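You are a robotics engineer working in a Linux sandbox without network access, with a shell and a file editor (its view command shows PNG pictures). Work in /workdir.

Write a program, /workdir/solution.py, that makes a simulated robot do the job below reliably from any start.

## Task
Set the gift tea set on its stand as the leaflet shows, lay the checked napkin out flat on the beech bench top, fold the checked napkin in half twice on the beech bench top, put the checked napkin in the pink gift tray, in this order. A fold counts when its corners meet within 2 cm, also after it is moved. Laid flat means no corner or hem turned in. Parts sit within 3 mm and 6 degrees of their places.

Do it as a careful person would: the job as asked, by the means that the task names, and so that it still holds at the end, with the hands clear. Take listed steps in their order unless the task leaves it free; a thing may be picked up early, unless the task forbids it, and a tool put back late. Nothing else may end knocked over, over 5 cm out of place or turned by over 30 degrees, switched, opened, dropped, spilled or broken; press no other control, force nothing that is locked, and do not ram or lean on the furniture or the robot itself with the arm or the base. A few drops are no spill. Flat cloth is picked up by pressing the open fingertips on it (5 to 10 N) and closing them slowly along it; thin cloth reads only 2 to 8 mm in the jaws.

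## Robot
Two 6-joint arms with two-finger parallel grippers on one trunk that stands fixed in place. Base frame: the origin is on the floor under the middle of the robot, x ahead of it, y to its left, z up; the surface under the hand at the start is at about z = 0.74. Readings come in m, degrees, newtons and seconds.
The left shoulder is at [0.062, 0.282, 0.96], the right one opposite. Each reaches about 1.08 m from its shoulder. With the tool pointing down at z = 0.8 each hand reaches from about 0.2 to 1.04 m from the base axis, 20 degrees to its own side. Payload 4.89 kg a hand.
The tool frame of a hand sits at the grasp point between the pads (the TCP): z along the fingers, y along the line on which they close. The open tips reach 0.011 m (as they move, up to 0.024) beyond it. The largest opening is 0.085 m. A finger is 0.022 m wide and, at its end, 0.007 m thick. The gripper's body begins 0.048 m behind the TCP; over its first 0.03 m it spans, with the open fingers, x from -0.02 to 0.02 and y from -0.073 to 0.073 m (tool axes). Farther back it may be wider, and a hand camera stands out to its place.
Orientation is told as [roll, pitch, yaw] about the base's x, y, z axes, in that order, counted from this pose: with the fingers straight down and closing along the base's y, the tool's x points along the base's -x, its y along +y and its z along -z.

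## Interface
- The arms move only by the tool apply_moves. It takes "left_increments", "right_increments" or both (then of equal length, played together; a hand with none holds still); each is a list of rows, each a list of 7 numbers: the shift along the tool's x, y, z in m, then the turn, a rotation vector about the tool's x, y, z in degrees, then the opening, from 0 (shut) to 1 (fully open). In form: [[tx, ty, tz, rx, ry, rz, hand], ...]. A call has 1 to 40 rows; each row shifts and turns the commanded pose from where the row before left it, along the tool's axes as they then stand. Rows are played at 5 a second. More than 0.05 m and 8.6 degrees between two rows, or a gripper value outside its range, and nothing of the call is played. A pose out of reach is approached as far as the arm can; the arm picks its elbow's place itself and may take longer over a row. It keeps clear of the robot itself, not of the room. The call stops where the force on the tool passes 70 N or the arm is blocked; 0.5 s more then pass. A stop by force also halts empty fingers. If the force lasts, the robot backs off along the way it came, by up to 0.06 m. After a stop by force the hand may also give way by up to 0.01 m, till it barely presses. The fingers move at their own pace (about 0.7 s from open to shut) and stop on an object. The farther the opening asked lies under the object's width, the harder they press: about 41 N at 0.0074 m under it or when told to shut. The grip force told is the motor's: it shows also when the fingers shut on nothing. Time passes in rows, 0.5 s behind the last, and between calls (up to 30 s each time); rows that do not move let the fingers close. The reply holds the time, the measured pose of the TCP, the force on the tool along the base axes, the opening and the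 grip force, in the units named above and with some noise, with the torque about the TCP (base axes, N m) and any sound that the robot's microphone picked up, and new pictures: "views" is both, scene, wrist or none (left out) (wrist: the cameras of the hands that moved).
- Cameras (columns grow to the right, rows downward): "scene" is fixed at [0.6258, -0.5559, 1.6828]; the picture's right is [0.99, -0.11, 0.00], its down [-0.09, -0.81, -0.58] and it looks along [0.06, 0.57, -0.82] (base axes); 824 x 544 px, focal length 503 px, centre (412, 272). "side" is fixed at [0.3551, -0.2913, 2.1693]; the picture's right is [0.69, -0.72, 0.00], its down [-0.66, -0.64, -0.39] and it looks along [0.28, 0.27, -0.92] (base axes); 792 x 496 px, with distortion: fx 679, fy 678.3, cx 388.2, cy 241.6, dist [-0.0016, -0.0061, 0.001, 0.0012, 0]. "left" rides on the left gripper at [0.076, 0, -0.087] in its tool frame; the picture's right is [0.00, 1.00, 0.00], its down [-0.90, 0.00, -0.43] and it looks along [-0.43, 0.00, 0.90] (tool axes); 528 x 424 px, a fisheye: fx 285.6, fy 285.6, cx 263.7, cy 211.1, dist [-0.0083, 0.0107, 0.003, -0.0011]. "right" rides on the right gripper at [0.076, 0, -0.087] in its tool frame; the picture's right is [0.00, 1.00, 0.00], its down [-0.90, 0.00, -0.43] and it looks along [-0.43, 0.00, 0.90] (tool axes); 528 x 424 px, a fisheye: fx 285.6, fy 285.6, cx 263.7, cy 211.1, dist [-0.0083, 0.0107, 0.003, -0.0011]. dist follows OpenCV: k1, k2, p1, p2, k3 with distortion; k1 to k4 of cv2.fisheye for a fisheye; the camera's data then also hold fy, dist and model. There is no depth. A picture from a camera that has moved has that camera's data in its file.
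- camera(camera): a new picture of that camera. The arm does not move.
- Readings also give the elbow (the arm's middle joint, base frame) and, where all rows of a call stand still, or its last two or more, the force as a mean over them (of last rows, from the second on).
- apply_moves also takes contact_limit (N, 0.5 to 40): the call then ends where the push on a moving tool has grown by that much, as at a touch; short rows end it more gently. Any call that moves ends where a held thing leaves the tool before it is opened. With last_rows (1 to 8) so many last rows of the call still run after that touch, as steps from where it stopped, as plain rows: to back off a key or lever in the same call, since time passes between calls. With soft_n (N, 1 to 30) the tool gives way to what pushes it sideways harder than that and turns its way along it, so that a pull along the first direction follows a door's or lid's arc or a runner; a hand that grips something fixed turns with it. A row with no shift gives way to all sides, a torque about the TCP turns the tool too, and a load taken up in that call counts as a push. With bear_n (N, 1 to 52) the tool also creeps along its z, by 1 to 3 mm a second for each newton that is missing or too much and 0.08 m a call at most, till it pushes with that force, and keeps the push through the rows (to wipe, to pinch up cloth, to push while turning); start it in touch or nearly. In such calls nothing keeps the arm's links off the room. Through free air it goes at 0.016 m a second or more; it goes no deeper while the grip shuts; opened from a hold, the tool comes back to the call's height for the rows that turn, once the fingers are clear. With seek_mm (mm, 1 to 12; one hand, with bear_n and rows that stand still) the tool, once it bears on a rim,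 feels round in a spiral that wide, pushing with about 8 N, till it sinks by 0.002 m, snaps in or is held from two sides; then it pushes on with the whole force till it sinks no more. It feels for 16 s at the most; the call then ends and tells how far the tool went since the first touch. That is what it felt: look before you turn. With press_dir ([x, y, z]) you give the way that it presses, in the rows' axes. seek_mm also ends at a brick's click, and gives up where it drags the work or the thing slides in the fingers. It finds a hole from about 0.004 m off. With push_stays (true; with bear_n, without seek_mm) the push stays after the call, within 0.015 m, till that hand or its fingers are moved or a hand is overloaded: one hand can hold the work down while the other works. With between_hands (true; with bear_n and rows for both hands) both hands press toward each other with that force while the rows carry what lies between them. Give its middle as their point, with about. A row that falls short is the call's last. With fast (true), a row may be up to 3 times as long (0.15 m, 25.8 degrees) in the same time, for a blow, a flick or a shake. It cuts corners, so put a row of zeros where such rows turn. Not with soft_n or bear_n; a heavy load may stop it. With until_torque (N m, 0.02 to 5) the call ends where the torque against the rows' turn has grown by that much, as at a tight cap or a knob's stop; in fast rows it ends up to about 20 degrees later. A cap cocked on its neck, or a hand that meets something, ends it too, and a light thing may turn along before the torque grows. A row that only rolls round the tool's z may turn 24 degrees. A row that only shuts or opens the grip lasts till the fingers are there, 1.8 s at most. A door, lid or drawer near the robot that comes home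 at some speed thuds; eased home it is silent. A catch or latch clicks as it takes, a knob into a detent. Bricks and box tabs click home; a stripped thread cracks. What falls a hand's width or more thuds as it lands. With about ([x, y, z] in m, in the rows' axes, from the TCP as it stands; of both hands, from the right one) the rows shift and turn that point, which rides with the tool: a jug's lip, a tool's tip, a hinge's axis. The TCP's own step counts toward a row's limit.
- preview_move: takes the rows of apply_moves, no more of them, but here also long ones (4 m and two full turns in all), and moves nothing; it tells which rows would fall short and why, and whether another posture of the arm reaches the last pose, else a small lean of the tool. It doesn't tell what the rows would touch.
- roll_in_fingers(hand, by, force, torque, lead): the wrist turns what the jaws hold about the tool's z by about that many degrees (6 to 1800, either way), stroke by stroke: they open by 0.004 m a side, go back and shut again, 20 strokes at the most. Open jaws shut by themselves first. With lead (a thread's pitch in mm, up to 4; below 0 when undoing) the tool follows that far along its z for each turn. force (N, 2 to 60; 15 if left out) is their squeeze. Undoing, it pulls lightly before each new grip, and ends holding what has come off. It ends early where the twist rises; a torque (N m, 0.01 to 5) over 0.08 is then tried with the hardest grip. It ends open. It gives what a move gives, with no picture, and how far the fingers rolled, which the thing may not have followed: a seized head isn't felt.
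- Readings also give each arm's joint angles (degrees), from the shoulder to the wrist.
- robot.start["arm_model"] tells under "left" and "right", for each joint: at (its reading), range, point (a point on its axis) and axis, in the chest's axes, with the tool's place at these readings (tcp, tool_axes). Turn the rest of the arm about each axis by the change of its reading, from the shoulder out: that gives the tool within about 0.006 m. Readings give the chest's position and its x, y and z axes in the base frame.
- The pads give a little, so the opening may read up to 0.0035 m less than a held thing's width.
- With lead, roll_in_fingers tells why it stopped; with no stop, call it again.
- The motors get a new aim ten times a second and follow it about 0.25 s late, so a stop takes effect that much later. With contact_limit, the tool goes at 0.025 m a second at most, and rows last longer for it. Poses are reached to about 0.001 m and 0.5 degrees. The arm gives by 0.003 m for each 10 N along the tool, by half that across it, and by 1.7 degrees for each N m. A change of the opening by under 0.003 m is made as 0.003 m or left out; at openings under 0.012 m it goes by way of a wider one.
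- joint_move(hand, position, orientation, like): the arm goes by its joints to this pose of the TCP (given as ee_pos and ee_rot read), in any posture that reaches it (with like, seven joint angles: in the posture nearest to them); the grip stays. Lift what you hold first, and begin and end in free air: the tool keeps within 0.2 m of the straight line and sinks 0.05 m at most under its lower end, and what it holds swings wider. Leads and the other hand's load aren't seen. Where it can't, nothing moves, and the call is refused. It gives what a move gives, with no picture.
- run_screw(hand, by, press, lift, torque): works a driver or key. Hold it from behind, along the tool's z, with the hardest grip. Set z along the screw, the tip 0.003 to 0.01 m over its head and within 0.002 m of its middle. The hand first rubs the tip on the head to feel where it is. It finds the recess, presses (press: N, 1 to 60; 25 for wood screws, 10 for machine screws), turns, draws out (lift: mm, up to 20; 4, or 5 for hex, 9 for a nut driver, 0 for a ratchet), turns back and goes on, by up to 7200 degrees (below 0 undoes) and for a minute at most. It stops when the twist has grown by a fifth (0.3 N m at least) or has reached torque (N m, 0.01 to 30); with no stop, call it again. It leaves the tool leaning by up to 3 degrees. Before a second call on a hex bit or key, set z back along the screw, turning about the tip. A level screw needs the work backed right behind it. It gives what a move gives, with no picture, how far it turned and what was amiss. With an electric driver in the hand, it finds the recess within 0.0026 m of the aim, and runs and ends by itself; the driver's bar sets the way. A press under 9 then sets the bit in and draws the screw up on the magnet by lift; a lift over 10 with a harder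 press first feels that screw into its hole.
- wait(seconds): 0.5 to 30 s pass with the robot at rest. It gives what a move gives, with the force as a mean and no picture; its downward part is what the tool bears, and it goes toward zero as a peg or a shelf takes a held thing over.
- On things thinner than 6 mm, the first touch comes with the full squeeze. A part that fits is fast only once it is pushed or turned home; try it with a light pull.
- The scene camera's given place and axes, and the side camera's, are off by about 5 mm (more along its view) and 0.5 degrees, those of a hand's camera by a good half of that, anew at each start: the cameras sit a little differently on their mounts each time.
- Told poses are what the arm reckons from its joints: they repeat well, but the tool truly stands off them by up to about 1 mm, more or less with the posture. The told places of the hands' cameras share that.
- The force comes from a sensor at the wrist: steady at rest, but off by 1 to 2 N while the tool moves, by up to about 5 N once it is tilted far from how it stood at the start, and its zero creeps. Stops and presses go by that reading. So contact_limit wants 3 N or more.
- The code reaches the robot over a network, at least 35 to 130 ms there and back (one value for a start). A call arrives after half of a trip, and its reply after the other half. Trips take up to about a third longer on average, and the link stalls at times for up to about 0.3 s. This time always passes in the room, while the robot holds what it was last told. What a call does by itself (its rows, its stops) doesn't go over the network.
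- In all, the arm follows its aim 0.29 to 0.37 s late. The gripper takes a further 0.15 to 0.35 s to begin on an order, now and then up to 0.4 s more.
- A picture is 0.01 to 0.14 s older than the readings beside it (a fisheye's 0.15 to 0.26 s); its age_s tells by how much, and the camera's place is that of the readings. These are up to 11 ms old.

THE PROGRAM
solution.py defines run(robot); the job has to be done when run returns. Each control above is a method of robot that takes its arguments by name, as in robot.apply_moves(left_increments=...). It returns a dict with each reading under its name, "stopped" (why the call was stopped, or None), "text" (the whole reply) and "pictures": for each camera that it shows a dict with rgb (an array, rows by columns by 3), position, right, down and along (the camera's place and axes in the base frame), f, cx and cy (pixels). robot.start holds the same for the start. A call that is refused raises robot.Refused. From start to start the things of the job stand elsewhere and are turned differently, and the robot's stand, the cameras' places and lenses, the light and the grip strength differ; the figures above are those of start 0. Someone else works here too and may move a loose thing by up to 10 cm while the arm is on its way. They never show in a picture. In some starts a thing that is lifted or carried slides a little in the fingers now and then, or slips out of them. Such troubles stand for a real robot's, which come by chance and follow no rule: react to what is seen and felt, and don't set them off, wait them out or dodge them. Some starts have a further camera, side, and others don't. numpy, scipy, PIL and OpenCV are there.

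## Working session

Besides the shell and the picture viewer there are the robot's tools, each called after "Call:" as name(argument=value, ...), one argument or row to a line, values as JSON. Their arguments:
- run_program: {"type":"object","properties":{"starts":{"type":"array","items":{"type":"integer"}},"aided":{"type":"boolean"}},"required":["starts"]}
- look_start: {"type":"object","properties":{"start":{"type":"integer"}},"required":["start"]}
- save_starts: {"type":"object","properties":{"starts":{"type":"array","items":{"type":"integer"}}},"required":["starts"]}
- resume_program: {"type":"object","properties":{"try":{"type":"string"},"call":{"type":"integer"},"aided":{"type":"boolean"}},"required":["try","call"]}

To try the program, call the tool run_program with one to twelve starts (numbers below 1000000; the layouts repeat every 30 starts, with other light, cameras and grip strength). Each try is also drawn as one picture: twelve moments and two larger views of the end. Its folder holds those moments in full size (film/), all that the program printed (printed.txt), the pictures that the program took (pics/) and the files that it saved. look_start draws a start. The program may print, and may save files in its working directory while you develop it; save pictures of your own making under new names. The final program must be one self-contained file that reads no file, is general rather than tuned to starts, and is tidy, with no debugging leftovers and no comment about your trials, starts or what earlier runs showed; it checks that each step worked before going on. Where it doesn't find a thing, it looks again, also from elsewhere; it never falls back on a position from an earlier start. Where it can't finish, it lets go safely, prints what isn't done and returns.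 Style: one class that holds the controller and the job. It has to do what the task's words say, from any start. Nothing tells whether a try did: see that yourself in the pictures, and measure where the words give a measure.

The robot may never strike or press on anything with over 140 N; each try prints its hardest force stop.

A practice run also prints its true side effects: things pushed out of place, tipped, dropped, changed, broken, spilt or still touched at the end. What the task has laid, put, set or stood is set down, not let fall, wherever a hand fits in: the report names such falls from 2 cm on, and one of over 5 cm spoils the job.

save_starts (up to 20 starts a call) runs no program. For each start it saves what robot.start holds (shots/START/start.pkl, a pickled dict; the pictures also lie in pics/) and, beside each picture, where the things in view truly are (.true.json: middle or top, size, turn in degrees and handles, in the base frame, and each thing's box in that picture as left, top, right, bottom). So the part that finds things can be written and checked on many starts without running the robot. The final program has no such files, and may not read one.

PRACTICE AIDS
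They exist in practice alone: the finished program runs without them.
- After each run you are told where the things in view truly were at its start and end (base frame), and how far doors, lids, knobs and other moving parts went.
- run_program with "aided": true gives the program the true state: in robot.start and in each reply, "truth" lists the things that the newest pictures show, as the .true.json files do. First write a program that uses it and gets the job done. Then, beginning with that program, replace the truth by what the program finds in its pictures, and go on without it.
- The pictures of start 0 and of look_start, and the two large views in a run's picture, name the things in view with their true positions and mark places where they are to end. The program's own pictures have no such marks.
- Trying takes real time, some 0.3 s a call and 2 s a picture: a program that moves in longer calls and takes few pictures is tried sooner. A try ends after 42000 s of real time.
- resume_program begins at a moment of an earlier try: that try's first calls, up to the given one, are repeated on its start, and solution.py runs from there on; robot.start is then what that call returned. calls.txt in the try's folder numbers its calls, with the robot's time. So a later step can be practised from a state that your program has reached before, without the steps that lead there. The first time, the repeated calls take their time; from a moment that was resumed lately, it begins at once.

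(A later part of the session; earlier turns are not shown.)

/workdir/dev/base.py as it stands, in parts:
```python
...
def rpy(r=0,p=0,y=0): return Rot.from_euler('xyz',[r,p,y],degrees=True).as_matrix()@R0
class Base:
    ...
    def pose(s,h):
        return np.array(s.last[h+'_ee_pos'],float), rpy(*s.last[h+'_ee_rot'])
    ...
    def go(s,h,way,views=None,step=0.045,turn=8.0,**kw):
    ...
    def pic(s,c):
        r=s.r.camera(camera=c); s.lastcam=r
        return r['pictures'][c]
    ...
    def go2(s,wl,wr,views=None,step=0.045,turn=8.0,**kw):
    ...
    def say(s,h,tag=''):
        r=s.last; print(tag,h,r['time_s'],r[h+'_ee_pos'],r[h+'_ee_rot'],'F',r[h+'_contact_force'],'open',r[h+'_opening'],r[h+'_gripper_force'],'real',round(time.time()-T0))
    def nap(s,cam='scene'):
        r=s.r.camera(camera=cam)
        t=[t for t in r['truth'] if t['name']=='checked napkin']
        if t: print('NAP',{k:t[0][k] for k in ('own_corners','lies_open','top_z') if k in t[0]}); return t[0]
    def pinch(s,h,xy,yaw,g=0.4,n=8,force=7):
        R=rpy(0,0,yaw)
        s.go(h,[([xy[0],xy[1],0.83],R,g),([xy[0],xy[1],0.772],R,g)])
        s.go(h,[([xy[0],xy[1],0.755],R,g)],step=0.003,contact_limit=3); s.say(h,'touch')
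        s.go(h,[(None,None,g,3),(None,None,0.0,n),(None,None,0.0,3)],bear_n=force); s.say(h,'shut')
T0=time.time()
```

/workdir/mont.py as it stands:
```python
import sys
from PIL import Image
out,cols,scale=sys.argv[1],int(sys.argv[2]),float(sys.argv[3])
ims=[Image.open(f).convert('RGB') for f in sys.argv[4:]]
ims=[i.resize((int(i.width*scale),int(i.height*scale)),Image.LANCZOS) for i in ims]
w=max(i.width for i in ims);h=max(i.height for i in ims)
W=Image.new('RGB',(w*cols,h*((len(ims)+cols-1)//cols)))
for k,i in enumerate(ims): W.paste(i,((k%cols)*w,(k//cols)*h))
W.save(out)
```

View /workdir/v/a.png

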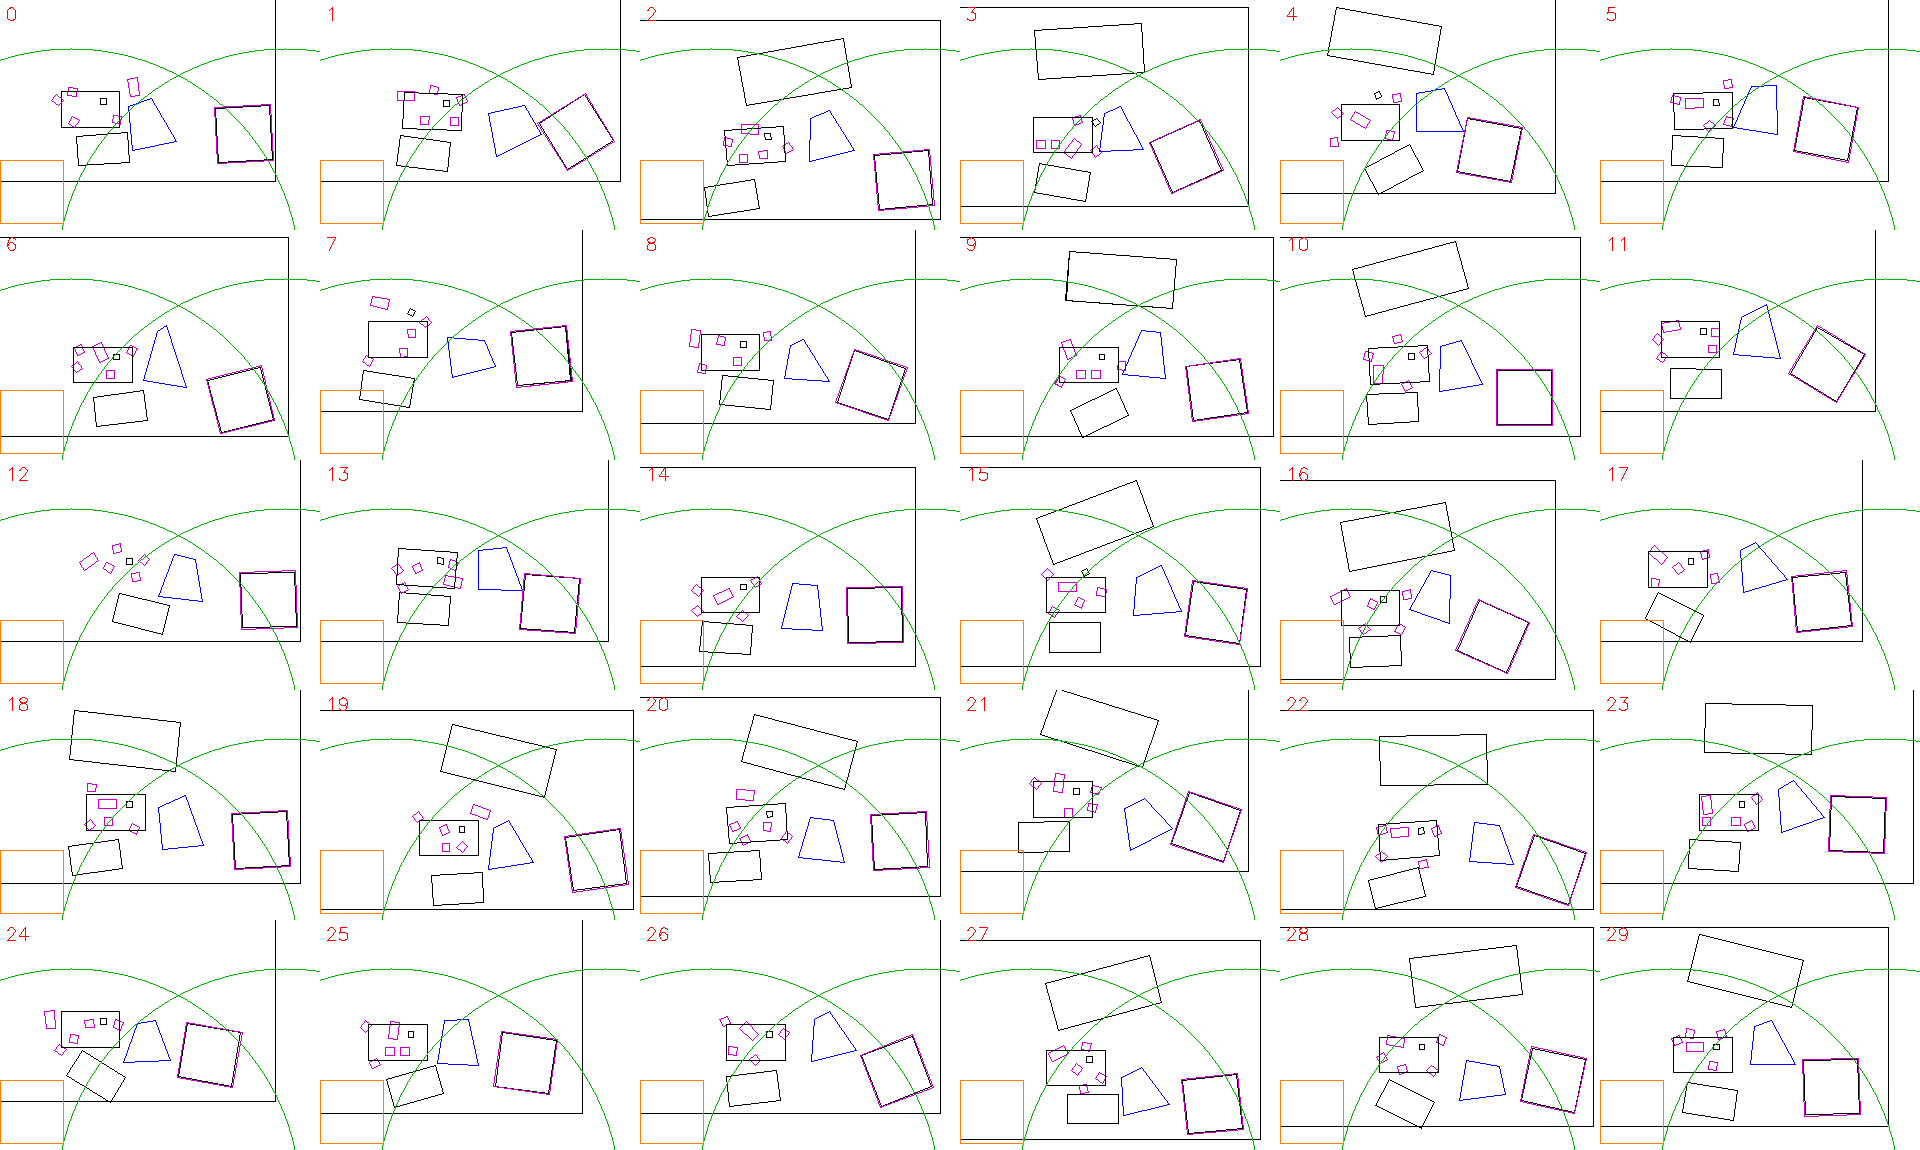

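```bash
cd /workdir; cat > dev/e4.py <<'E'
def run(robot):
    b=Base(robot)
    n=b.nap(); C=np.array(n['own_corners'])
    d=np.array([1,-1])/2**.5
    c=C[3][:2]+0.012*d
    b.pinch('left',c,45,g=0.4)
    b.pic('left')
    y=C[3][1]-0.13
    for yaw in (0,90,-90,45):
        b.go('left',[([c[0],c[1],0.85],None),([0.62,y,1.0],None),([0.70,y,1.14],rpy(0,0,yaw))],step=0.04)
        b.go('left',[([0.70,y,1.10],None),([0.62,y,0.98],None),([0.50,y,0.84],None),([0.44,y,0.78],None),([0.42,y,0.775],None)],step=0.03)
        b.say('left'); c=[0.42,y]
        b.go('right',[([0.72,y-0.03,0.98],rpy(0,35,0))]); b.nap('right')
        b.go('right',[([0.55,-0.35,1.05],rpy(0,0,0))])
E
cat dev/base.py dev/e4.py > solution.py
```

```text
(no output)
```

Call:
run_program(
  starts=[6,15],
  aided=true,
)

```text
start 6: the program ran to its end; ended at 71 s after 25 calls; force stops 0; side effects: ts napkin is still touched; picture: runs/008_start6/film.png
truly, at the start (base frame, m): tea set stand middle [0.449, 0.228, 0.747], turned -83.0 degrees; gift teapot middle [0.669, 0.306, 0.777], turned 25.0 degrees; coiled teapot lid middle [0.652, 0.243, 0.759], turned -90.0 degrees; gift teacup middle [0.679, 0.387, 0.764], turned 22.0 degrees; gift teacup middle [0.612, 0.398, 0.764], turned 37.0 degrees; gift teacup middle [0.584, 0.267, 0.764], turned -90.0 degrees; gift teacup middle [0.676, 0.182, 0.764], turned 152.0 degrees; checked napkin middle [0.623, 0.036, 0.759], its own corners [[0.548, 0.037, 0.741], [0.649, -0.01, 0.748], [0.777, 0.048, 0.741], [0.561, 0.136, 0.741]], 32% lying open; beech bench top top [0.73, 0.195, 0.74], turned -90.0 degrees; tray top [0.484, -0.244, 0.744], turned -76.0 degrees; pink gift tray middle [0.484, -0.244, 0.751], turned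 -76.0 degrees; board of tea things middle [0.62, 0.295, 0.746], turned -90.0 degrees
truly, at the end (base frame, m): tea set stand middle [0.449, 0.228, 0.747], turned -83.0 degrees; gift teapot middle [0.669, 0.306, 0.777], turned 25.0 degrees; coiled teapot lid middle [0.652, 0.243, 0.759], turned -90.0 degrees; gift teacup middle [0.679, 0.387, 0.764], turned 22.0 degrees; gift teacup middle [0.612, 0.398, 0.764], turned 37.0 degrees; gift teacup middle [0.584, 0.267, 0.764], turned -90.0 degrees; gift teacup middle [0.676, 0.182, 0.764], turned 152.0 degrees; checked napkin middle [0.584, 0.004, 0.751], its own corners [[0.558, -0.029, 0.741], [0.721, 0.02, 0.744], [0.681, -0.023, 0.751], [0.419, 0.006, 0.746]], 41% lying open; beech bench top top [0.73, 0.195, 0.74], turned -90.0 degrees; tray top [0.484, -0.244, 0.744], turned -76.0 degrees; pink gift tray middle [0.484, -0.244, 0.751], turned -76.0 degrees; board of tea things middle [0.62, 0.295, 0.746], turned -90.0 degrees
NAP {'own_corners': [[0.548, 0.037, 0.741], [0.649, -0.01, 0.748], [0.777, 0.048, 0.741], [0.561, 0.136, 0.741]], 'lies_open': 0.32, 'top_z': 0.801}
stopped stopped in row 5 (left hand): the force on the tool changed by as much as was asked; the commanded pose now lies on the row's line, as far along as the tool got
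touch left 4.2 [0.5699, 0.127, 0.7647] [-0.1, 0.1, 44.9] F [-0.3, 0.4, 1.0] open 0.0335 0.1 real 5
shut left 10.0 [0.57, 0.1272, 0.7653] [-0.2, -0.2, 44.9] F [0.9, -0.5, 6.8] open 0.002 30.6 real 19
 left 17.9 [0.4189, 0.0054, 0.7764] [0.0, 0.0, 0.2] F [0.3, 0.1, 0.2] open 0.002 30.3 real 39
NAP {'own_corners': [[0.541, 0.009, 0.741], [0.695, 0.004, 0.745], [0.667, -0.062, 0.741], [0.42, 0.007, 0.749]], 'lies_open': 0.37, 'top_z': 0.775}
 left 32.1 [0.4184, 0.0072, 0.776] [0.0, 0.0, 90.0] F [0.1, -0.1, -0.2] open 0.002 31.0 real 83
NAP {'own_corners': [[0.591, -0.041, 0.741], [0.694, 0.021, 0.744], [0.666, 0.043, 0.741], [0.418, 0.007, 0.748]], 'lies_open': 0.43, 'top_z': 0.776}
 left 49.3 [0.4201, 0.0047, 0.7749] [0.0, -0.2, -90.2] F [0.2, -0.2, 0.0] open 0.002 31.0 real 138
NAP {'own_corners': [[0.645, 0.1, 0.748], [0.66, -0.017, 0.744], [0.553, 0.003, 0.741], [0.423, 0.001, 0.746]], 'lies_open': 0.56, 'top_z': 0.786}
 left 65.2 [0.4196, 0.0045, 0.7751] [0.0, -0.2, 44.9] F [0.5, -0.2, -0.2] open 0.002 30.7 real 185
NAP {'own_corners': [[0.558, -0.029, 0.741], [0.721, 0.02, 0.744], [0.681, -0.023, 0.751], [0.419, 0.006, 0.746]], 'lies_open': 0.41, 'top_z': 0.779}

start 15: the program ran to its end; ended at 67 s after 25 calls; force stops 0; side effects: ts napkin is still touched; picture: runs/008_start15/film.png
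truly, at the start (base frame, m): tea set stand middle [0.453, 0.248, 0.747], turned -90.0 degrees; gift teapot middle [0.652, 0.278, 0.777], turned -90.0 degrees; coiled teapot lid middle [0.708, 0.208, 0.752], turned 120.0 degrees; gift teacup middle [0.701, 0.357, 0.758], turned 135.0 degrees; gift teacup middle [0.555, 0.332, 0.764], turned -33.0 degrees; gift teacup middle [0.631, 0.145, 0.764], turned 82.0 degrees; gift teacup middle [0.59, 0.231, 0.764], turned -27.0 degrees; checked napkin middle [0.625, -0.093, 0.755], its own corners [[0.579, -0.101, 0.742], [0.667, -0.13, 0.741], [0.736, -0.09, 0.741], [0.54, 0.019, 0.741]], 35% lying open; beech bench top top [0.73, 0.145, 0.74], turned -90.0 degrees; tray top [0.552, -0.304, 0.744], turned -98.0 degrees; pink gift tray middle [0.552, -0.304, 0.751], turned -98.0 degrees; board of tea things middle [0.62, 0.245, 0.746], turned -90.0 degrees; tea set leaflet middle [0.905, 0.17, 0.873], turned -69.0 degrees
truly, at the end (base frame, m): tea set stand middle [0.453, 0.248, 0.747], turned -90.0 degrees; gift teapot middle [0.652, 0.278, 0.777], turned -90.0 degrees; coiled teapot lid middle [0.708, 0.208, 0.752], turned 120.0 degrees; gift teacup middle [0.701, 0.357, 0.758], turned 135.0 degrees; gift teacup middle [0.555, 0.332, 0.764], turned -33.0 degrees; gift teacup middle [0.631, 0.145, 0.764], turned 82.0 degrees; gift teacup middle [0.59, 0.231, 0.764], turned -27.0 degrees; checked napkin middle [0.58, -0.11, 0.75], its own corners [[0.531, -0.117, 0.741], [0.638, -0.082, 0.741], [0.672, -0.155, 0.762], [0.42, -0.111, 0.752]], 33% lying open; beech bench top top [0.73, 0.145, 0.74], turned -90.0 degrees; tray top [0.552, -0.304, 0.744], turned -98.0 degrees; pink gift tray middle [0.552, -0.304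, 0.751], turned -98.0 degrees; board of tea things middle [0.62, 0.245, 0.746], turned -90.0 degrees
NAP {'own_corners': [[0.579, -0.101, 0.742], [0.667, -0.13, 0.741], [0.736, -0.09, 0.741], [0.54, 0.019, 0.741]], 'lies_open': 0.35, 'top_z': 0.796}
stopped stopped in row 5 (left hand): the force on the tool changed by as much as was asked; the commanded pose now lies on the row's line, as far along as the tool got
touch left 4.7 [0.5491, 0.01, 0.7645] [-0.1, -0.1, 44.9] F [-0.3, -0.1, 0.7] open 0.0341 0.0 real 4
shut left 10.2 [0.5499, 0.01, 0.7654] [-0.4, 0.2, 44.8] F [0.2, -0.5, 6.4] open 0.0015 39.8 real 14
 left 18.4 [0.4193, -0.1124, 0.7752] [0.1, -0.1, 6.1] F [0.3, -0.1, 0.1] open 0.0015 39.5 real 36
NAP {'own_corners': [[0.556, -0.086, 0.741], [0.659, -0.1, 0.741], [0.674, -0.159, 0.752], [0.42, -0.112, 0.751]], 'lies_open': 0.37, 'top_z': 0.772}
 left 31.4 [0.421, -0.1111, 0.7743] [-0.2, 0.3, 79.5] F [0.7, 0.1, -0.1] open 0.0015 39.6 real 76
NAP {'own_corners': [[0.554, -0.167, 0.741], [0.641, -0.088, 0.741], [0.68, -0.021, 0.751], [0.421, -0.112, 0.751]], 'lies_open': 0.37, 'top_z': 0.804}
 left 47.7 [0.4198, -0.1123, 0.7761] [0.2, -0.2, -67.7] F [0.4, 0.1, -0.4] open 0.0015 40.1 real 121
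NAP {'own_corners': [[0.636, -0.045, 0.747], [0.653, -0.107, 0.741], [0.557, -0.167, 0.741], [0.421, -0.113, 0.751]], 'lies_open': 0.38, 'top_z': 0.787}
 left 61.9 [0.4197, -0.1116, 0.7763] [-0.2, -0.2, 30.8] F [0.5, 0.3, -0.3] open 0.0015 39.4 real 160
NAP {'own_corners': [[0.531, -0.117, 0.741], [0.638, -0.082, 0.741], [0.672, -0.155, 0.762], [0.42, -0.111, 0.752]], 'lies_open': 0.33, 'top_z': 0.776}
```

```bash
cd /workdir; python3 mont.py v/a.png 4 0.85 $(ls runs/008_start6/pics/*_right.png | tail -4) $(ls runs/008_start15/pics/*_right.png | tail -4) $(ls runs/008_start6/pics/*_left.png | tail -1) $(ls runs/008_start15/pics/*_left.png | tail -1)
```

```text
(no output)
```

View /workdir/v/a.png

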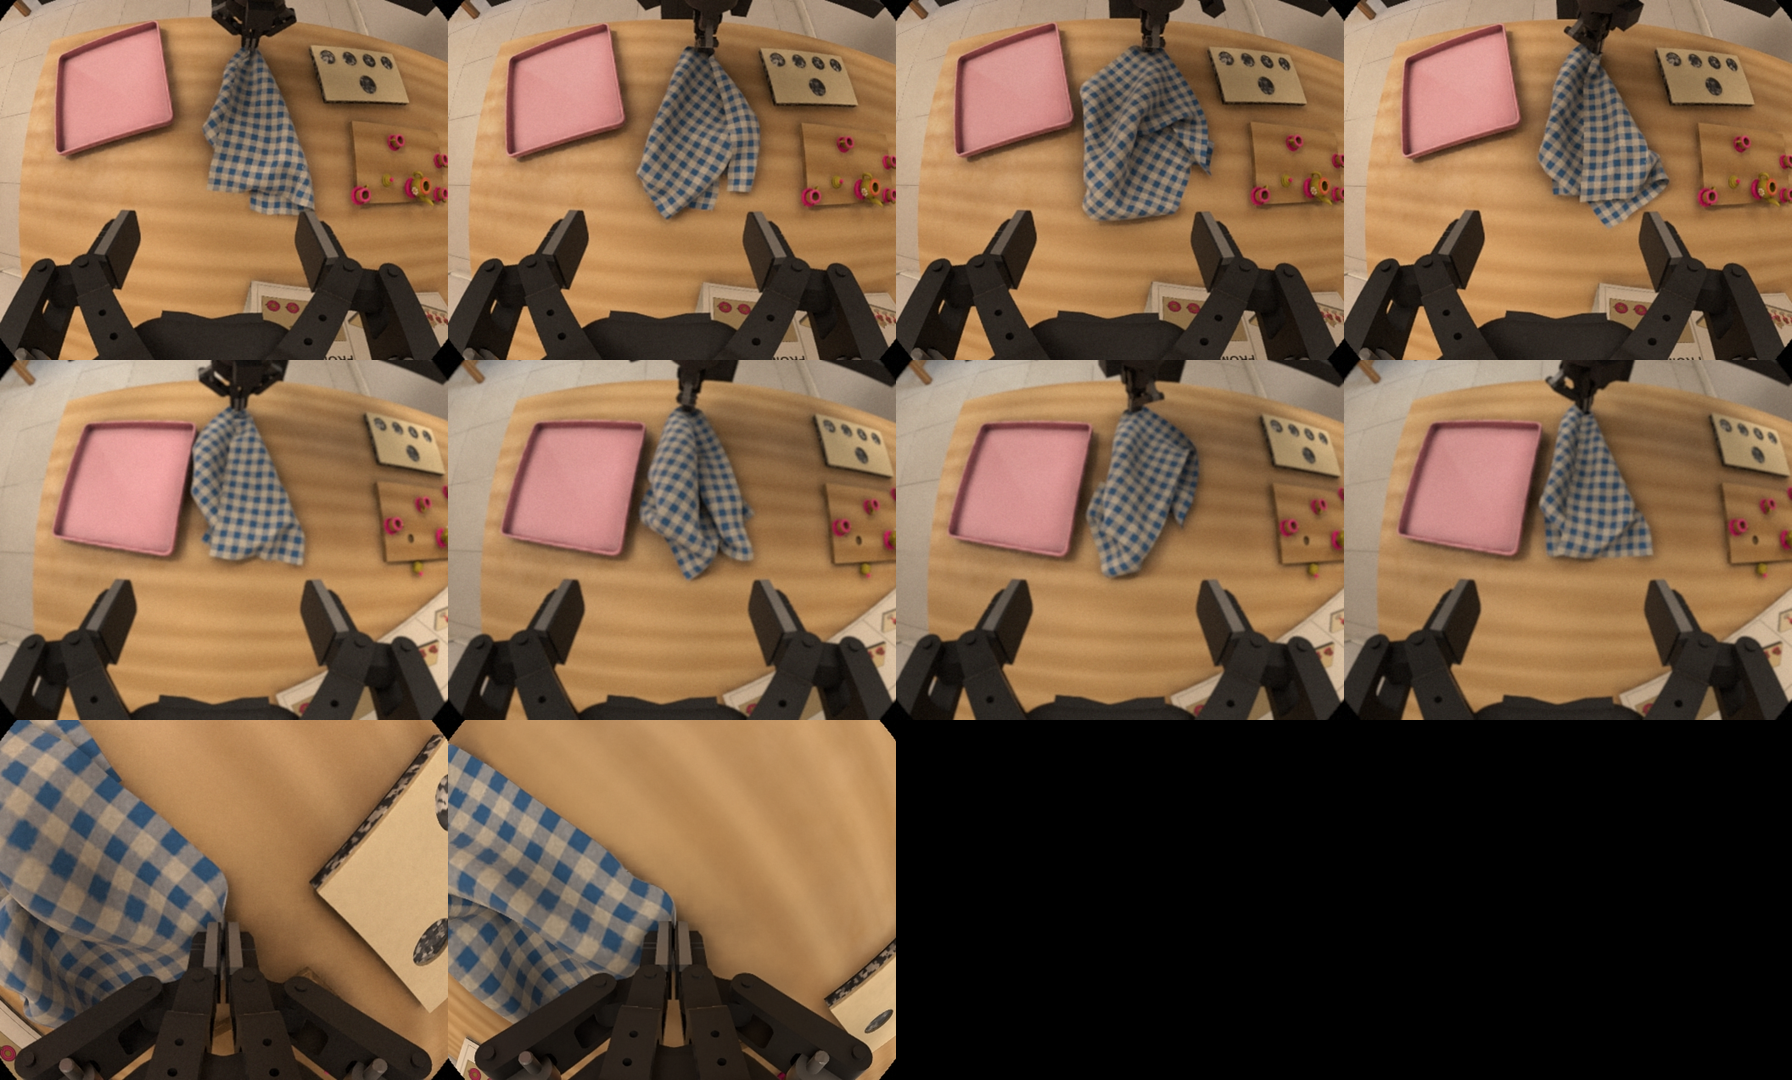

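```bash
cd /workdir; head -12 runs/008_start6/calls.txt; cat > dev/e5.py <<'E'
def run(robot):
    b=Base(robot); b.grip['left']=0.0
    C=np.array([[0.541, 0.009, 0.741], [0.695, 0.004, 0.745], [0.667, -0.062, 0.741], [0.42, 0.007, 0.749]])
    d=np.array([-0.49,0.87]); c=C[2][:2]+0.012*d
    b.pinch('right',c,29,g=0.4); b.pic('right')
    b.go2([([0.42,0.007,0.85],None),([0.58,0.115,1.06],rpy(0,0,-90))],[([c[0],c[1],0.85],None),([0.64,-0.10,1.06],rpy(0,0,90))],step=0.03)
    b.nap()
    b.go2([([0.50,0.135,1.06],None)],[([0.50,-0.095,1.06],None)],step=0.02); b.say('left'); b.say('right')
    b.nap(); b.pic('side')
    P=[(0.46,1.02),(0.47,0.99),(0.54,0.92),(0.64,0.82),(0.70,0.775),(0.72,0.77)]
    b.go2([([x,0.135,z],None) for x,z in P],[([x,-0.095,z],None) for x,z in P],step=0.02)
    b.nap(); b.pic('left'); b.pic('right')
    b.go2([(None,None,0.25,2),(None,None,0.25,3),([0.73,0.14,0.82],None),([0.62,0.04,1.0],rpy(0,25,0),1)],[(None,None,0.25,2),(None,None,0.25,3),([0.73,-0.10,0.82],None),([0.55,-0.35,1.0],rpy(0,0,0),1)],step=0.03)
    b.nap('left')
E
cat dev/base.py dev/e5.py > solution.py
```

```text
1 0.1 s camera
2 2.6 s apply_moves
3 4.2 s apply_moves
4 10.0 s apply_moves
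5 10.1 s camera
6 13.6 s apply_moves
7 17.9 s apply_moves
8 20.0 s apply_moves
9 20.1 s camera
10 22.9 s apply_moves
11 27.8 s apply_moves
12 32.1 s apply_moves
```

```bash
cd /workdir; sed -i 's/\[0.64,-0.10,1.06\],rpy(0,0,90)/[0.64,-0.10,1.06],rpy(0,0,-90)/' dev/e5.py; cat dev/base.py dev/e5.py > solution.py
```

```text
(no output)
```

Call:
resume_program(
  try="runs/008_start6",
  call=10,
  aided=true,
)

```text
start 6: the program ran to its end; ended at 56 s after 15 calls; force stops 0; side effects: none; picture: runs/009_start6/film.png
truly, at the start (base frame, m): tea set stand middle [0.449, 0.228, 0.747], turned -83.0 degrees; gift teapot middle [0.669, 0.306, 0.777], turned 25.0 degrees; coiled teapot lid middle [0.652, 0.243, 0.759], turned -90.0 degrees; gift teacup middle [0.679, 0.387, 0.764], turned 22.0 degrees; gift teacup middle [0.612, 0.398, 0.764], turned 37.0 degrees; gift teacup middle [0.584, 0.267, 0.764], turned -90.0 degrees; gift teacup middle [0.676, 0.182, 0.764], turned 152.0 degrees; checked napkin middle [0.623, 0.036, 0.759], its own corners [[0.548, 0.037, 0.741], [0.649, -0.01, 0.748], [0.777, 0.048, 0.741], [0.561, 0.136, 0.741]], 32% lying open; beech bench top top [0.73, 0.195, 0.74], turned -90.0 degrees; tray top [0.484, -0.244, 0.744], turned -76.0 degrees; pink gift tray middle [0.484, -0.244, 0.751], turned -76.0 degrees; board of tea things middle [0.62, 0.295, 0.746], turned -90.0 degrees
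truly, at the end (base frame, m): tea set stand middle [0.449, 0.228, 0.747], turned -83.0 degrees; gift teapot middle [0.669, 0.306, 0.777], turned 25.0 degrees; coiled teapot lid middle [0.652, 0.243, 0.759], turned -90.0 degrees; gift teacup middle [0.679, 0.387, 0.764], turned 22.0 degrees; gift teacup middle [0.612, 0.398, 0.764], turned 38.0 degrees; gift teacup middle [0.584, 0.267, 0.764], turned -90.0 degrees; gift teacup middle [0.685, 0.186, 0.764], turned 166.0 degrees; checked napkin middle [0.581, 0.119, 0.755], its own corners [[0.549, 0.212, 0.741], [0.59, 0.026, 0.743], [0.51, 0.013, 0.767], [0.732, 0.136, 0.741]], 39% lying open; beech bench top top [0.73, 0.195, 0.74], turned -90.0 degrees; tray top [0.484, -0.244, 0.744], turned -76.0 degrees; pink gift tray middle [0.484, -0.244, 0.751], turned -76.0 degrees; board of tea things middle [0.62, 0.295, 0.746], turned -90.0 degrees; tea set leaflet middle [0.94, 0.195, 0.873], turned -101.0 degrees
stopped stopped in row 6 (right hand): the force on the tool changed by as much as was asked; the commanded pose now lies on the row's line, as far along as the tool got
touch right 27.6 [0.6608, -0.051, 0.7643] [0.1, 0.1, 28.8] F [0.5, -0.1, 1.1] open 0.0341 0.4 real 81
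shut right 37.3 [0.6611, -0.0506, 0.765] [0.3, -0.4, 28.9] F [-1.0, -0.3, 6.6] open 0.0016 1.4 real 119
NAP {'own_corners': [[0.617, 0.194, 0.791], [0.618, 0.001, 0.744], [0.527, 0.104, 0.796], [0.581, 0.113, 1.032]], 'lies_open': 0.17, 'top_z': 1.046}
 left 44.1 [0.5009, 0.1355, 1.0593] [-0.3, 0.0, -90.0] F [0.5, -0.2, -0.5] open 0.002 31.0 real 145
 right 44.1 [0.5006, -0.0951, 1.0602] [0.0, -0.1, -90.1] F [1.0, 0.3, -0.4] open 0.0 24.9 real 145
NAP {'own_corners': [[0.506, 0.23, 0.79], [0.573, 0.029, 0.744], [0.44, 0.122, 0.797], [0.502, 0.133, 1.032]], 'lies_open': 0.17, 'top_z': 1.046}
NAP {'own_corners': [[0.549, 0.212, 0.741], [0.59, 0.026, 0.741], [0.52, 0.012, 0.766], [0.722, 0.133, 0.744]], 'lies_open': 0.39, 'top_z': 0.801}
NAP {'own_corners': [[0.549, 0.212, 0.741], [0.59, 0.026, 0.743], [0.51, 0.013, 0.767], [0.732, 0.136, 0.741]], 'lies_open': 0.39, 'top_z': 0.8}
```

```bash
cd /workdir; ls runs/009_start6/pics | grep png | tr '\n' ' '; cat runs/009_start6/calls.txt | tail -16; python3 - <<'E'
from PIL import Image
import glob
f=sorted(glob.glob('runs/009_start6/pics/*_right.png'))
print(f)
a=Image.open(f[-2]); 
W=Image.new('RGB',(528+640,640)); W.paste(a,(0,0)); W.paste(a.crop((184,170,344,330)).resize((640,640),Image.LANCZOS),(528,0)); W.save('v/a.png')
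E
```

```text
019_right.png 021_scene.png 023_scene.png 024_side.png 027_scene.png 028_left.png 029_right.png 032_left.png 10 22.9 s apply_moves
11 25.8 s apply_moves
12 27.6 s apply_moves
13 37.3 s apply_moves
14 37.4 s camera
15 41.7 s apply_moves
16 41.8 s camera
17 44.1 s apply_moves
18 44.2 s camera
19 44.3 s camera
20 49.9 s apply_moves
21 50.0 s camera
22 50.1 s camera
23 50.2 s camera
24 55.5 s apply_moves
25 55.6 s camera
['runs/009_start6/pics/019_right.png', 'runs/009_start6/pics/029_right.png']
```

View /workdir/v/a.png

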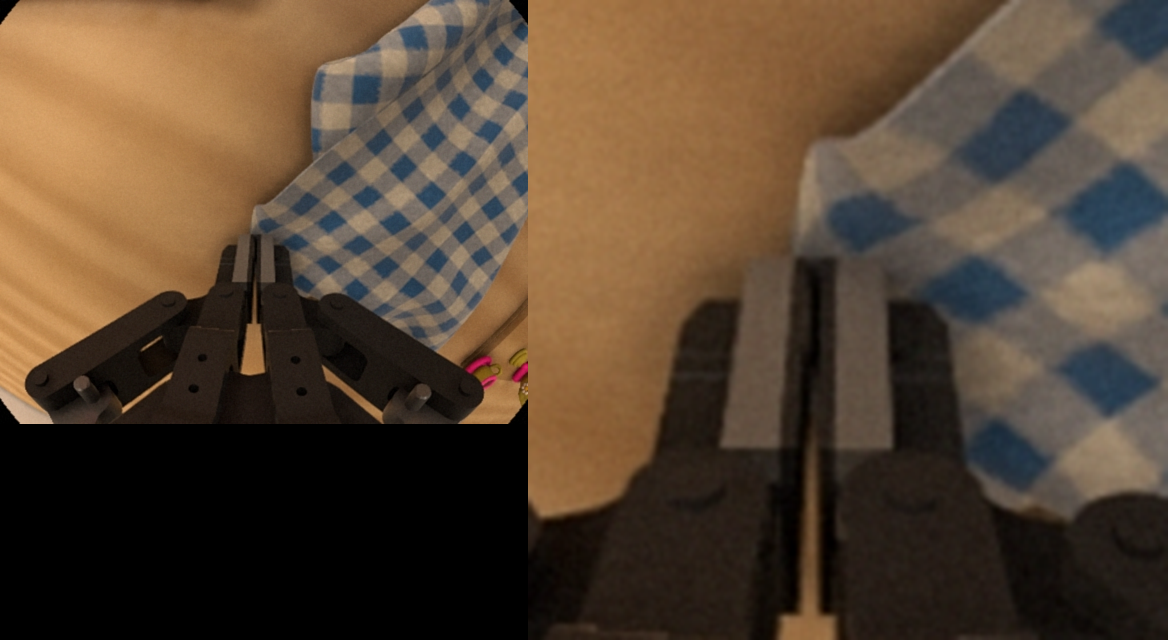

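```bash
cd /workdir; python3 - <<'E'
s=open('dev/base.py').read()
s=s.replace("s.go(h,[(None,None,g,3),(None,None,0.0,n),(None,None,0.0,3)],bear_n=force); s.say(h,'shut')",
"s.go(h,[(None,None,g,2),(None,None,0.12,int((g-0.12)/0.06)),(None,None,0.0,1),(None,None,0.0,1)],bear_n=force); s.say(h,'shut')")
open('dev/base.py','w').write(s)
E
cat dev/base.py dev/e5.py > solution.py
```

```text
(no output)
```

Call:
resume_program(
  try="runs/008_start6",
  call=10,
  aided=true,
)

```text
start 6: the program ran to its end; ended at 54 s after 15 calls; force stops 0; side effects: none; picture: runs/010_start6/film.png
truly, at the start (base frame, m): tea set stand middle [0.449, 0.228, 0.747], turned -83.0 degrees; gift teapot middle [0.669, 0.306, 0.777], turned 25.0 degrees; coiled teapot lid middle [0.652, 0.243, 0.759], turned -90.0 degrees; gift teacup middle [0.679, 0.387, 0.764], turned 22.0 degrees; gift teacup middle [0.612, 0.398, 0.764], turned 37.0 degrees; gift teacup middle [0.584, 0.267, 0.764], turned -90.0 degrees; gift teacup middle [0.676, 0.182, 0.764], turned 152.0 degrees; checked napkin middle [0.623, 0.036, 0.759], its own corners [[0.548, 0.037, 0.741], [0.649, -0.01, 0.748], [0.777, 0.048, 0.741], [0.561, 0.136, 0.741]], 32% lying open; beech bench top top [0.73, 0.195, 0.74], turned -90.0 degrees; tray top [0.484, -0.244, 0.744], turned -76.0 degrees; pink gift tray middle [0.484, -0.244, 0.751], turned -76.0 degrees; board of tea things middle [0.62, 0.295, 0.746], turned -90.0 degrees
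truly, at the end (base frame, m): tea set stand middle [0.449, 0.228, 0.747], turned -83.0 degrees; gift teapot middle [0.669, 0.306, 0.777], turned 25.0 degrees; coiled teapot lid middle [0.652, 0.243, 0.759], turned -90.0 degrees; gift teacup middle [0.679, 0.387, 0.764], turned 22.0 degrees; gift teacup middle [0.612, 0.398, 0.764], turned 38.0 degrees; gift teacup middle [0.584, 0.267, 0.764], turned -90.0 degrees; gift teacup middle [0.684, 0.185, 0.764], turned 166.0 degrees; checked napkin middle [0.58, 0.123, 0.756], its own corners [[0.532, 0.233, 0.742], [0.592, 0.028, 0.743], [0.523, 0.05, 0.785], [0.732, 0.136, 0.741]], 40% lying open; beech bench top top [0.73, 0.195, 0.74], turned -90.0 degrees; tray top [0.484, -0.244, 0.744], turned -76.0 degrees; pink gift tray middle [0.484, -0.244, 0.751], turned -76.0 degrees; board of tea things middle [0.62, 0.295, 0.746], turned -90.0 degrees; tea set leaflet middle [0.94, 0.195, 0.873], turned -101.0 degrees
stopped stopped in row 6 (right hand): the force on the tool changed by as much as was asked; the commanded pose now lies on the row's line, as far along as the tool got
touch right 27.6 [0.6608, -0.051, 0.7643] [0.1, 0.1, 28.8] F [0.5, -0.1, 1.1] open 0.0341 0.4 real 21
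shut right 35.7 [0.6608, -0.0506, 0.765] [0.2, -0.3, 28.9] F [1.6, 0.7, 6.2] open 0.0016 1.3 real 46
NAP {'own_corners': [[0.619, 0.192, 0.792], [0.619, 0.001, 0.744], [0.525, 0.104, 0.796], [0.581, 0.113, 1.033]], 'lies_open': 0.17, 'top_z': 1.047}
 left 42.5 [0.5006, 0.1346, 1.0597] [0.0, -0.3, -89.9] F [0.2, -0.2, -0.4] open 0.002 30.5 real 70
 right 42.5 [0.4999, -0.0948, 1.06] [0.0, 0.1, -89.8] F [0.7, -0.5, -0.2] open 0.0 24.6 real 70
NAP {'own_corners': [[0.507, 0.23, 0.791], [0.573, 0.029, 0.744], [0.438, 0.121, 0.798], [0.502, 0.132, 1.033]], 'lies_open': 0.17, 'top_z': 1.047}
NAP {'own_corners': [[0.532, 0.233, 0.742], [0.593, 0.028, 0.743], [0.534, 0.047, 0.785], [0.721, 0.133, 0.743]], 'lies_open': 0.39, 'top_z': 0.804}
NAP {'own_corners': [[0.532, 0.233, 0.742], [0.592, 0.028, 0.743], [0.523, 0.05, 0.785], [0.732, 0.136, 0.741]], 'lies_open': 0.4, 'top_z': 0.804}
```

```bash
cd /workdir; python3 - <<'E'
s=open('dev/e5.py').read()
s=s.replace("c=C[2][:2]+0.012*d","c=C[2][:2]+0.020*d").replace("b.pinch('right',c,29,g=0.4); b.pic('right')","""b.pinch('right',c,29,g=0.55); b.pic('right')
    for dz in (0.002,0.004,0.01,0.02):
        b.go('right',[(b.pose('right')[0]+[0,0,dz],None)]); b.say('right')
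    b.pic('right')
    if b.last['right_opening']<0.0005: return""").replace("0.135","0.130").replace("-0.095","-0.090")
open('dev/e5.py','w').write(s)
E
cat dev/base.py dev/e5.py > solution.py
```

```text
(no output)
```

Call:
resume_program(
  try="runs/008_start6",
  call=10,
  aided=true,
)

```text
start 6: the program ran to its end; ended at 62 s after 20 calls; force stops 0; side effects: none; picture: runs/011_start6/film.png
truly, at the start (base frame, m): tea set stand middle [0.449, 0.228, 0.747], turned -83.0 degrees; gift teapot middle [0.669, 0.306, 0.777], turned 25.0 degrees; coiled teapot lid middle [0.652, 0.243, 0.759], turned -90.0 degrees; gift teacup middle [0.679, 0.387, 0.764], turned 22.0 degrees; gift teacup middle [0.612, 0.398, 0.764], turned 37.0 degrees; gift teacup middle [0.584, 0.267, 0.764], turned -90.0 degrees; gift teacup middle [0.676, 0.182, 0.764], turned 152.0 degrees; checked napkin middle [0.623, 0.036, 0.759], its own corners [[0.548, 0.037, 0.741], [0.649, -0.01, 0.748], [0.777, 0.048, 0.741], [0.561, 0.136, 0.741]], 32% lying open; beech bench top top [0.73, 0.195, 0.74], turned -90.0 degrees; tray top [0.484, -0.244, 0.744], turned -76.0 degrees; pink gift tray middle [0.484, -0.244, 0.751], turned -76.0 degrees; board of tea things middle [0.62, 0.295, 0.746], turned -90.0 degrees
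truly, at the end (base frame, m): tea set stand middle [0.449, 0.228, 0.747], turned -83.0 degrees; gift teapot middle [0.669, 0.306, 0.777], turned 25.0 degrees; coiled teapot lid middle [0.652, 0.243, 0.759], turned -90.0 degrees; gift teacup middle [0.679, 0.387, 0.764], turned 22.0 degrees; gift teacup middle [0.612, 0.398, 0.764], turned 37.0 degrees; gift teacup middle [0.584, 0.267, 0.764], turned -90.0 degrees; gift teacup middle [0.676, 0.182, 0.764], turned 152.0 degrees; checked napkin middle [0.604, 0.021, 0.744], its own corners [[0.562, 0.142, 0.741], [0.467, -0.092, 0.745], [0.739, -0.11, 0.75], [0.731, 0.15, 0.741]], 78% lying open; beech bench top top [0.73, 0.195, 0.74], turned -90.0 degrees; tray top [0.484, -0.244, 0.744], turned -76.0 degrees; pink gift tray middle [0.484, -0.244, 0.751], turned -76.0 degrees; board of tea things middle [0.62, 0.295, 0.746], turned -90.0 degrees; tea set leaflet middle [0.94, 0.195, 0.873], turned -101.0 degrees
stopped stopped in row 7 (right hand): the force on the tool changed by as much as was asked; the commanded pose now lies on the row's line, as far along as the tool got
touch right 27.7 [0.6574, -0.0446, 0.7626] [0.3, 0.1, 29.1] F [0.7, -0.1, 2.0] open 0.0472 0.1 real 20
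shut right 35.8 [0.6573, -0.0436, 0.765] [0.3, -0.3, 29.2] F [-2.5, 1.4, 8.4] open 0.0023 10.2 real 54
 right 36.9 [0.6569, -0.0439, 0.7652] [0.2, -0.2, 29.2] F [-2.0, 1.8, 2.7] open 0.0023 9.8 real 59
 right 37.8 [0.6568, -0.0447, 0.7671] [0.2, -0.2, 29.2] F [-1.6, 1.4, 0.0] open 0.0023 10.0 real 64
 right 38.7 [0.6569, -0.0447, 0.7778] [0.1, -0.2, 29.2] F [-0.9, 0.6, -0.6] open 0.0023 9.2 real 67
 right 39.6 [0.6566, -0.0445, 0.7974] [0.1, -0.2, 29.2] F [-0.8, 0.4, -0.1] open 0.002 9.5 real 71
NAP {'own_corners': [[0.597, 0.154, 0.783], [0.614, -0.124, 0.786], [0.64, -0.103, 1.037], [0.581, 0.113, 1.033]], 'lies_open': 0.15, 'top_z': 1.053}
 left 46.4 [0.5002, 0.1305, 1.0598] [0.0, 0.0, -89.7] F [0.0, -0.2, 0.0] open 0.002 31.4 real 97
 right 46.4 [0.4996, -0.0898, 1.0601] [0.1, -0.4, -90.1] F [1.3, 0.6, -0.7] open 0.002 8.6 real 97
NAP {'own_corners': [[0.506, 0.17, 0.782], [0.487, -0.111, 0.786], [0.499, -0.093, 1.037], [0.501, 0.128, 1.033]], 'lies_open': 0.15, 'top_z': 1.054}
NAP {'own_corners': [[0.562, 0.142, 0.741], [0.467, -0.092, 0.745], [0.72, -0.092, 0.747], [0.72, 0.126, 0.742]], 'lies_open': 0.72, 'top_z': 0.772}
NAP {'own_corners': [[0.562, 0.142, 0.741], [0.467, -0.092, 0.745], [0.739, -0.11, 0.75], [0.731, 0.15, 0.741]], 'lies_open': 0.78, 'top_z': 0.771}
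```

```bash
cd /workdir; P=runs/011_start6/pics; ls $P | grep png | tr '\n' ' '; python3 mont.py v/a.png 3 1.0 $(ls $P/*_right.png) $(ls $P/*_left.png);  python3 mont.py v/b.png 2 0.8 $(ls $P/*_scene.png | tail -2)
```

```text
020_right.png 025_right.png 028_scene.png 030_scene.png 031_side.png 034_scene.png 035_left.png 036_right.png 039_left.png 
```

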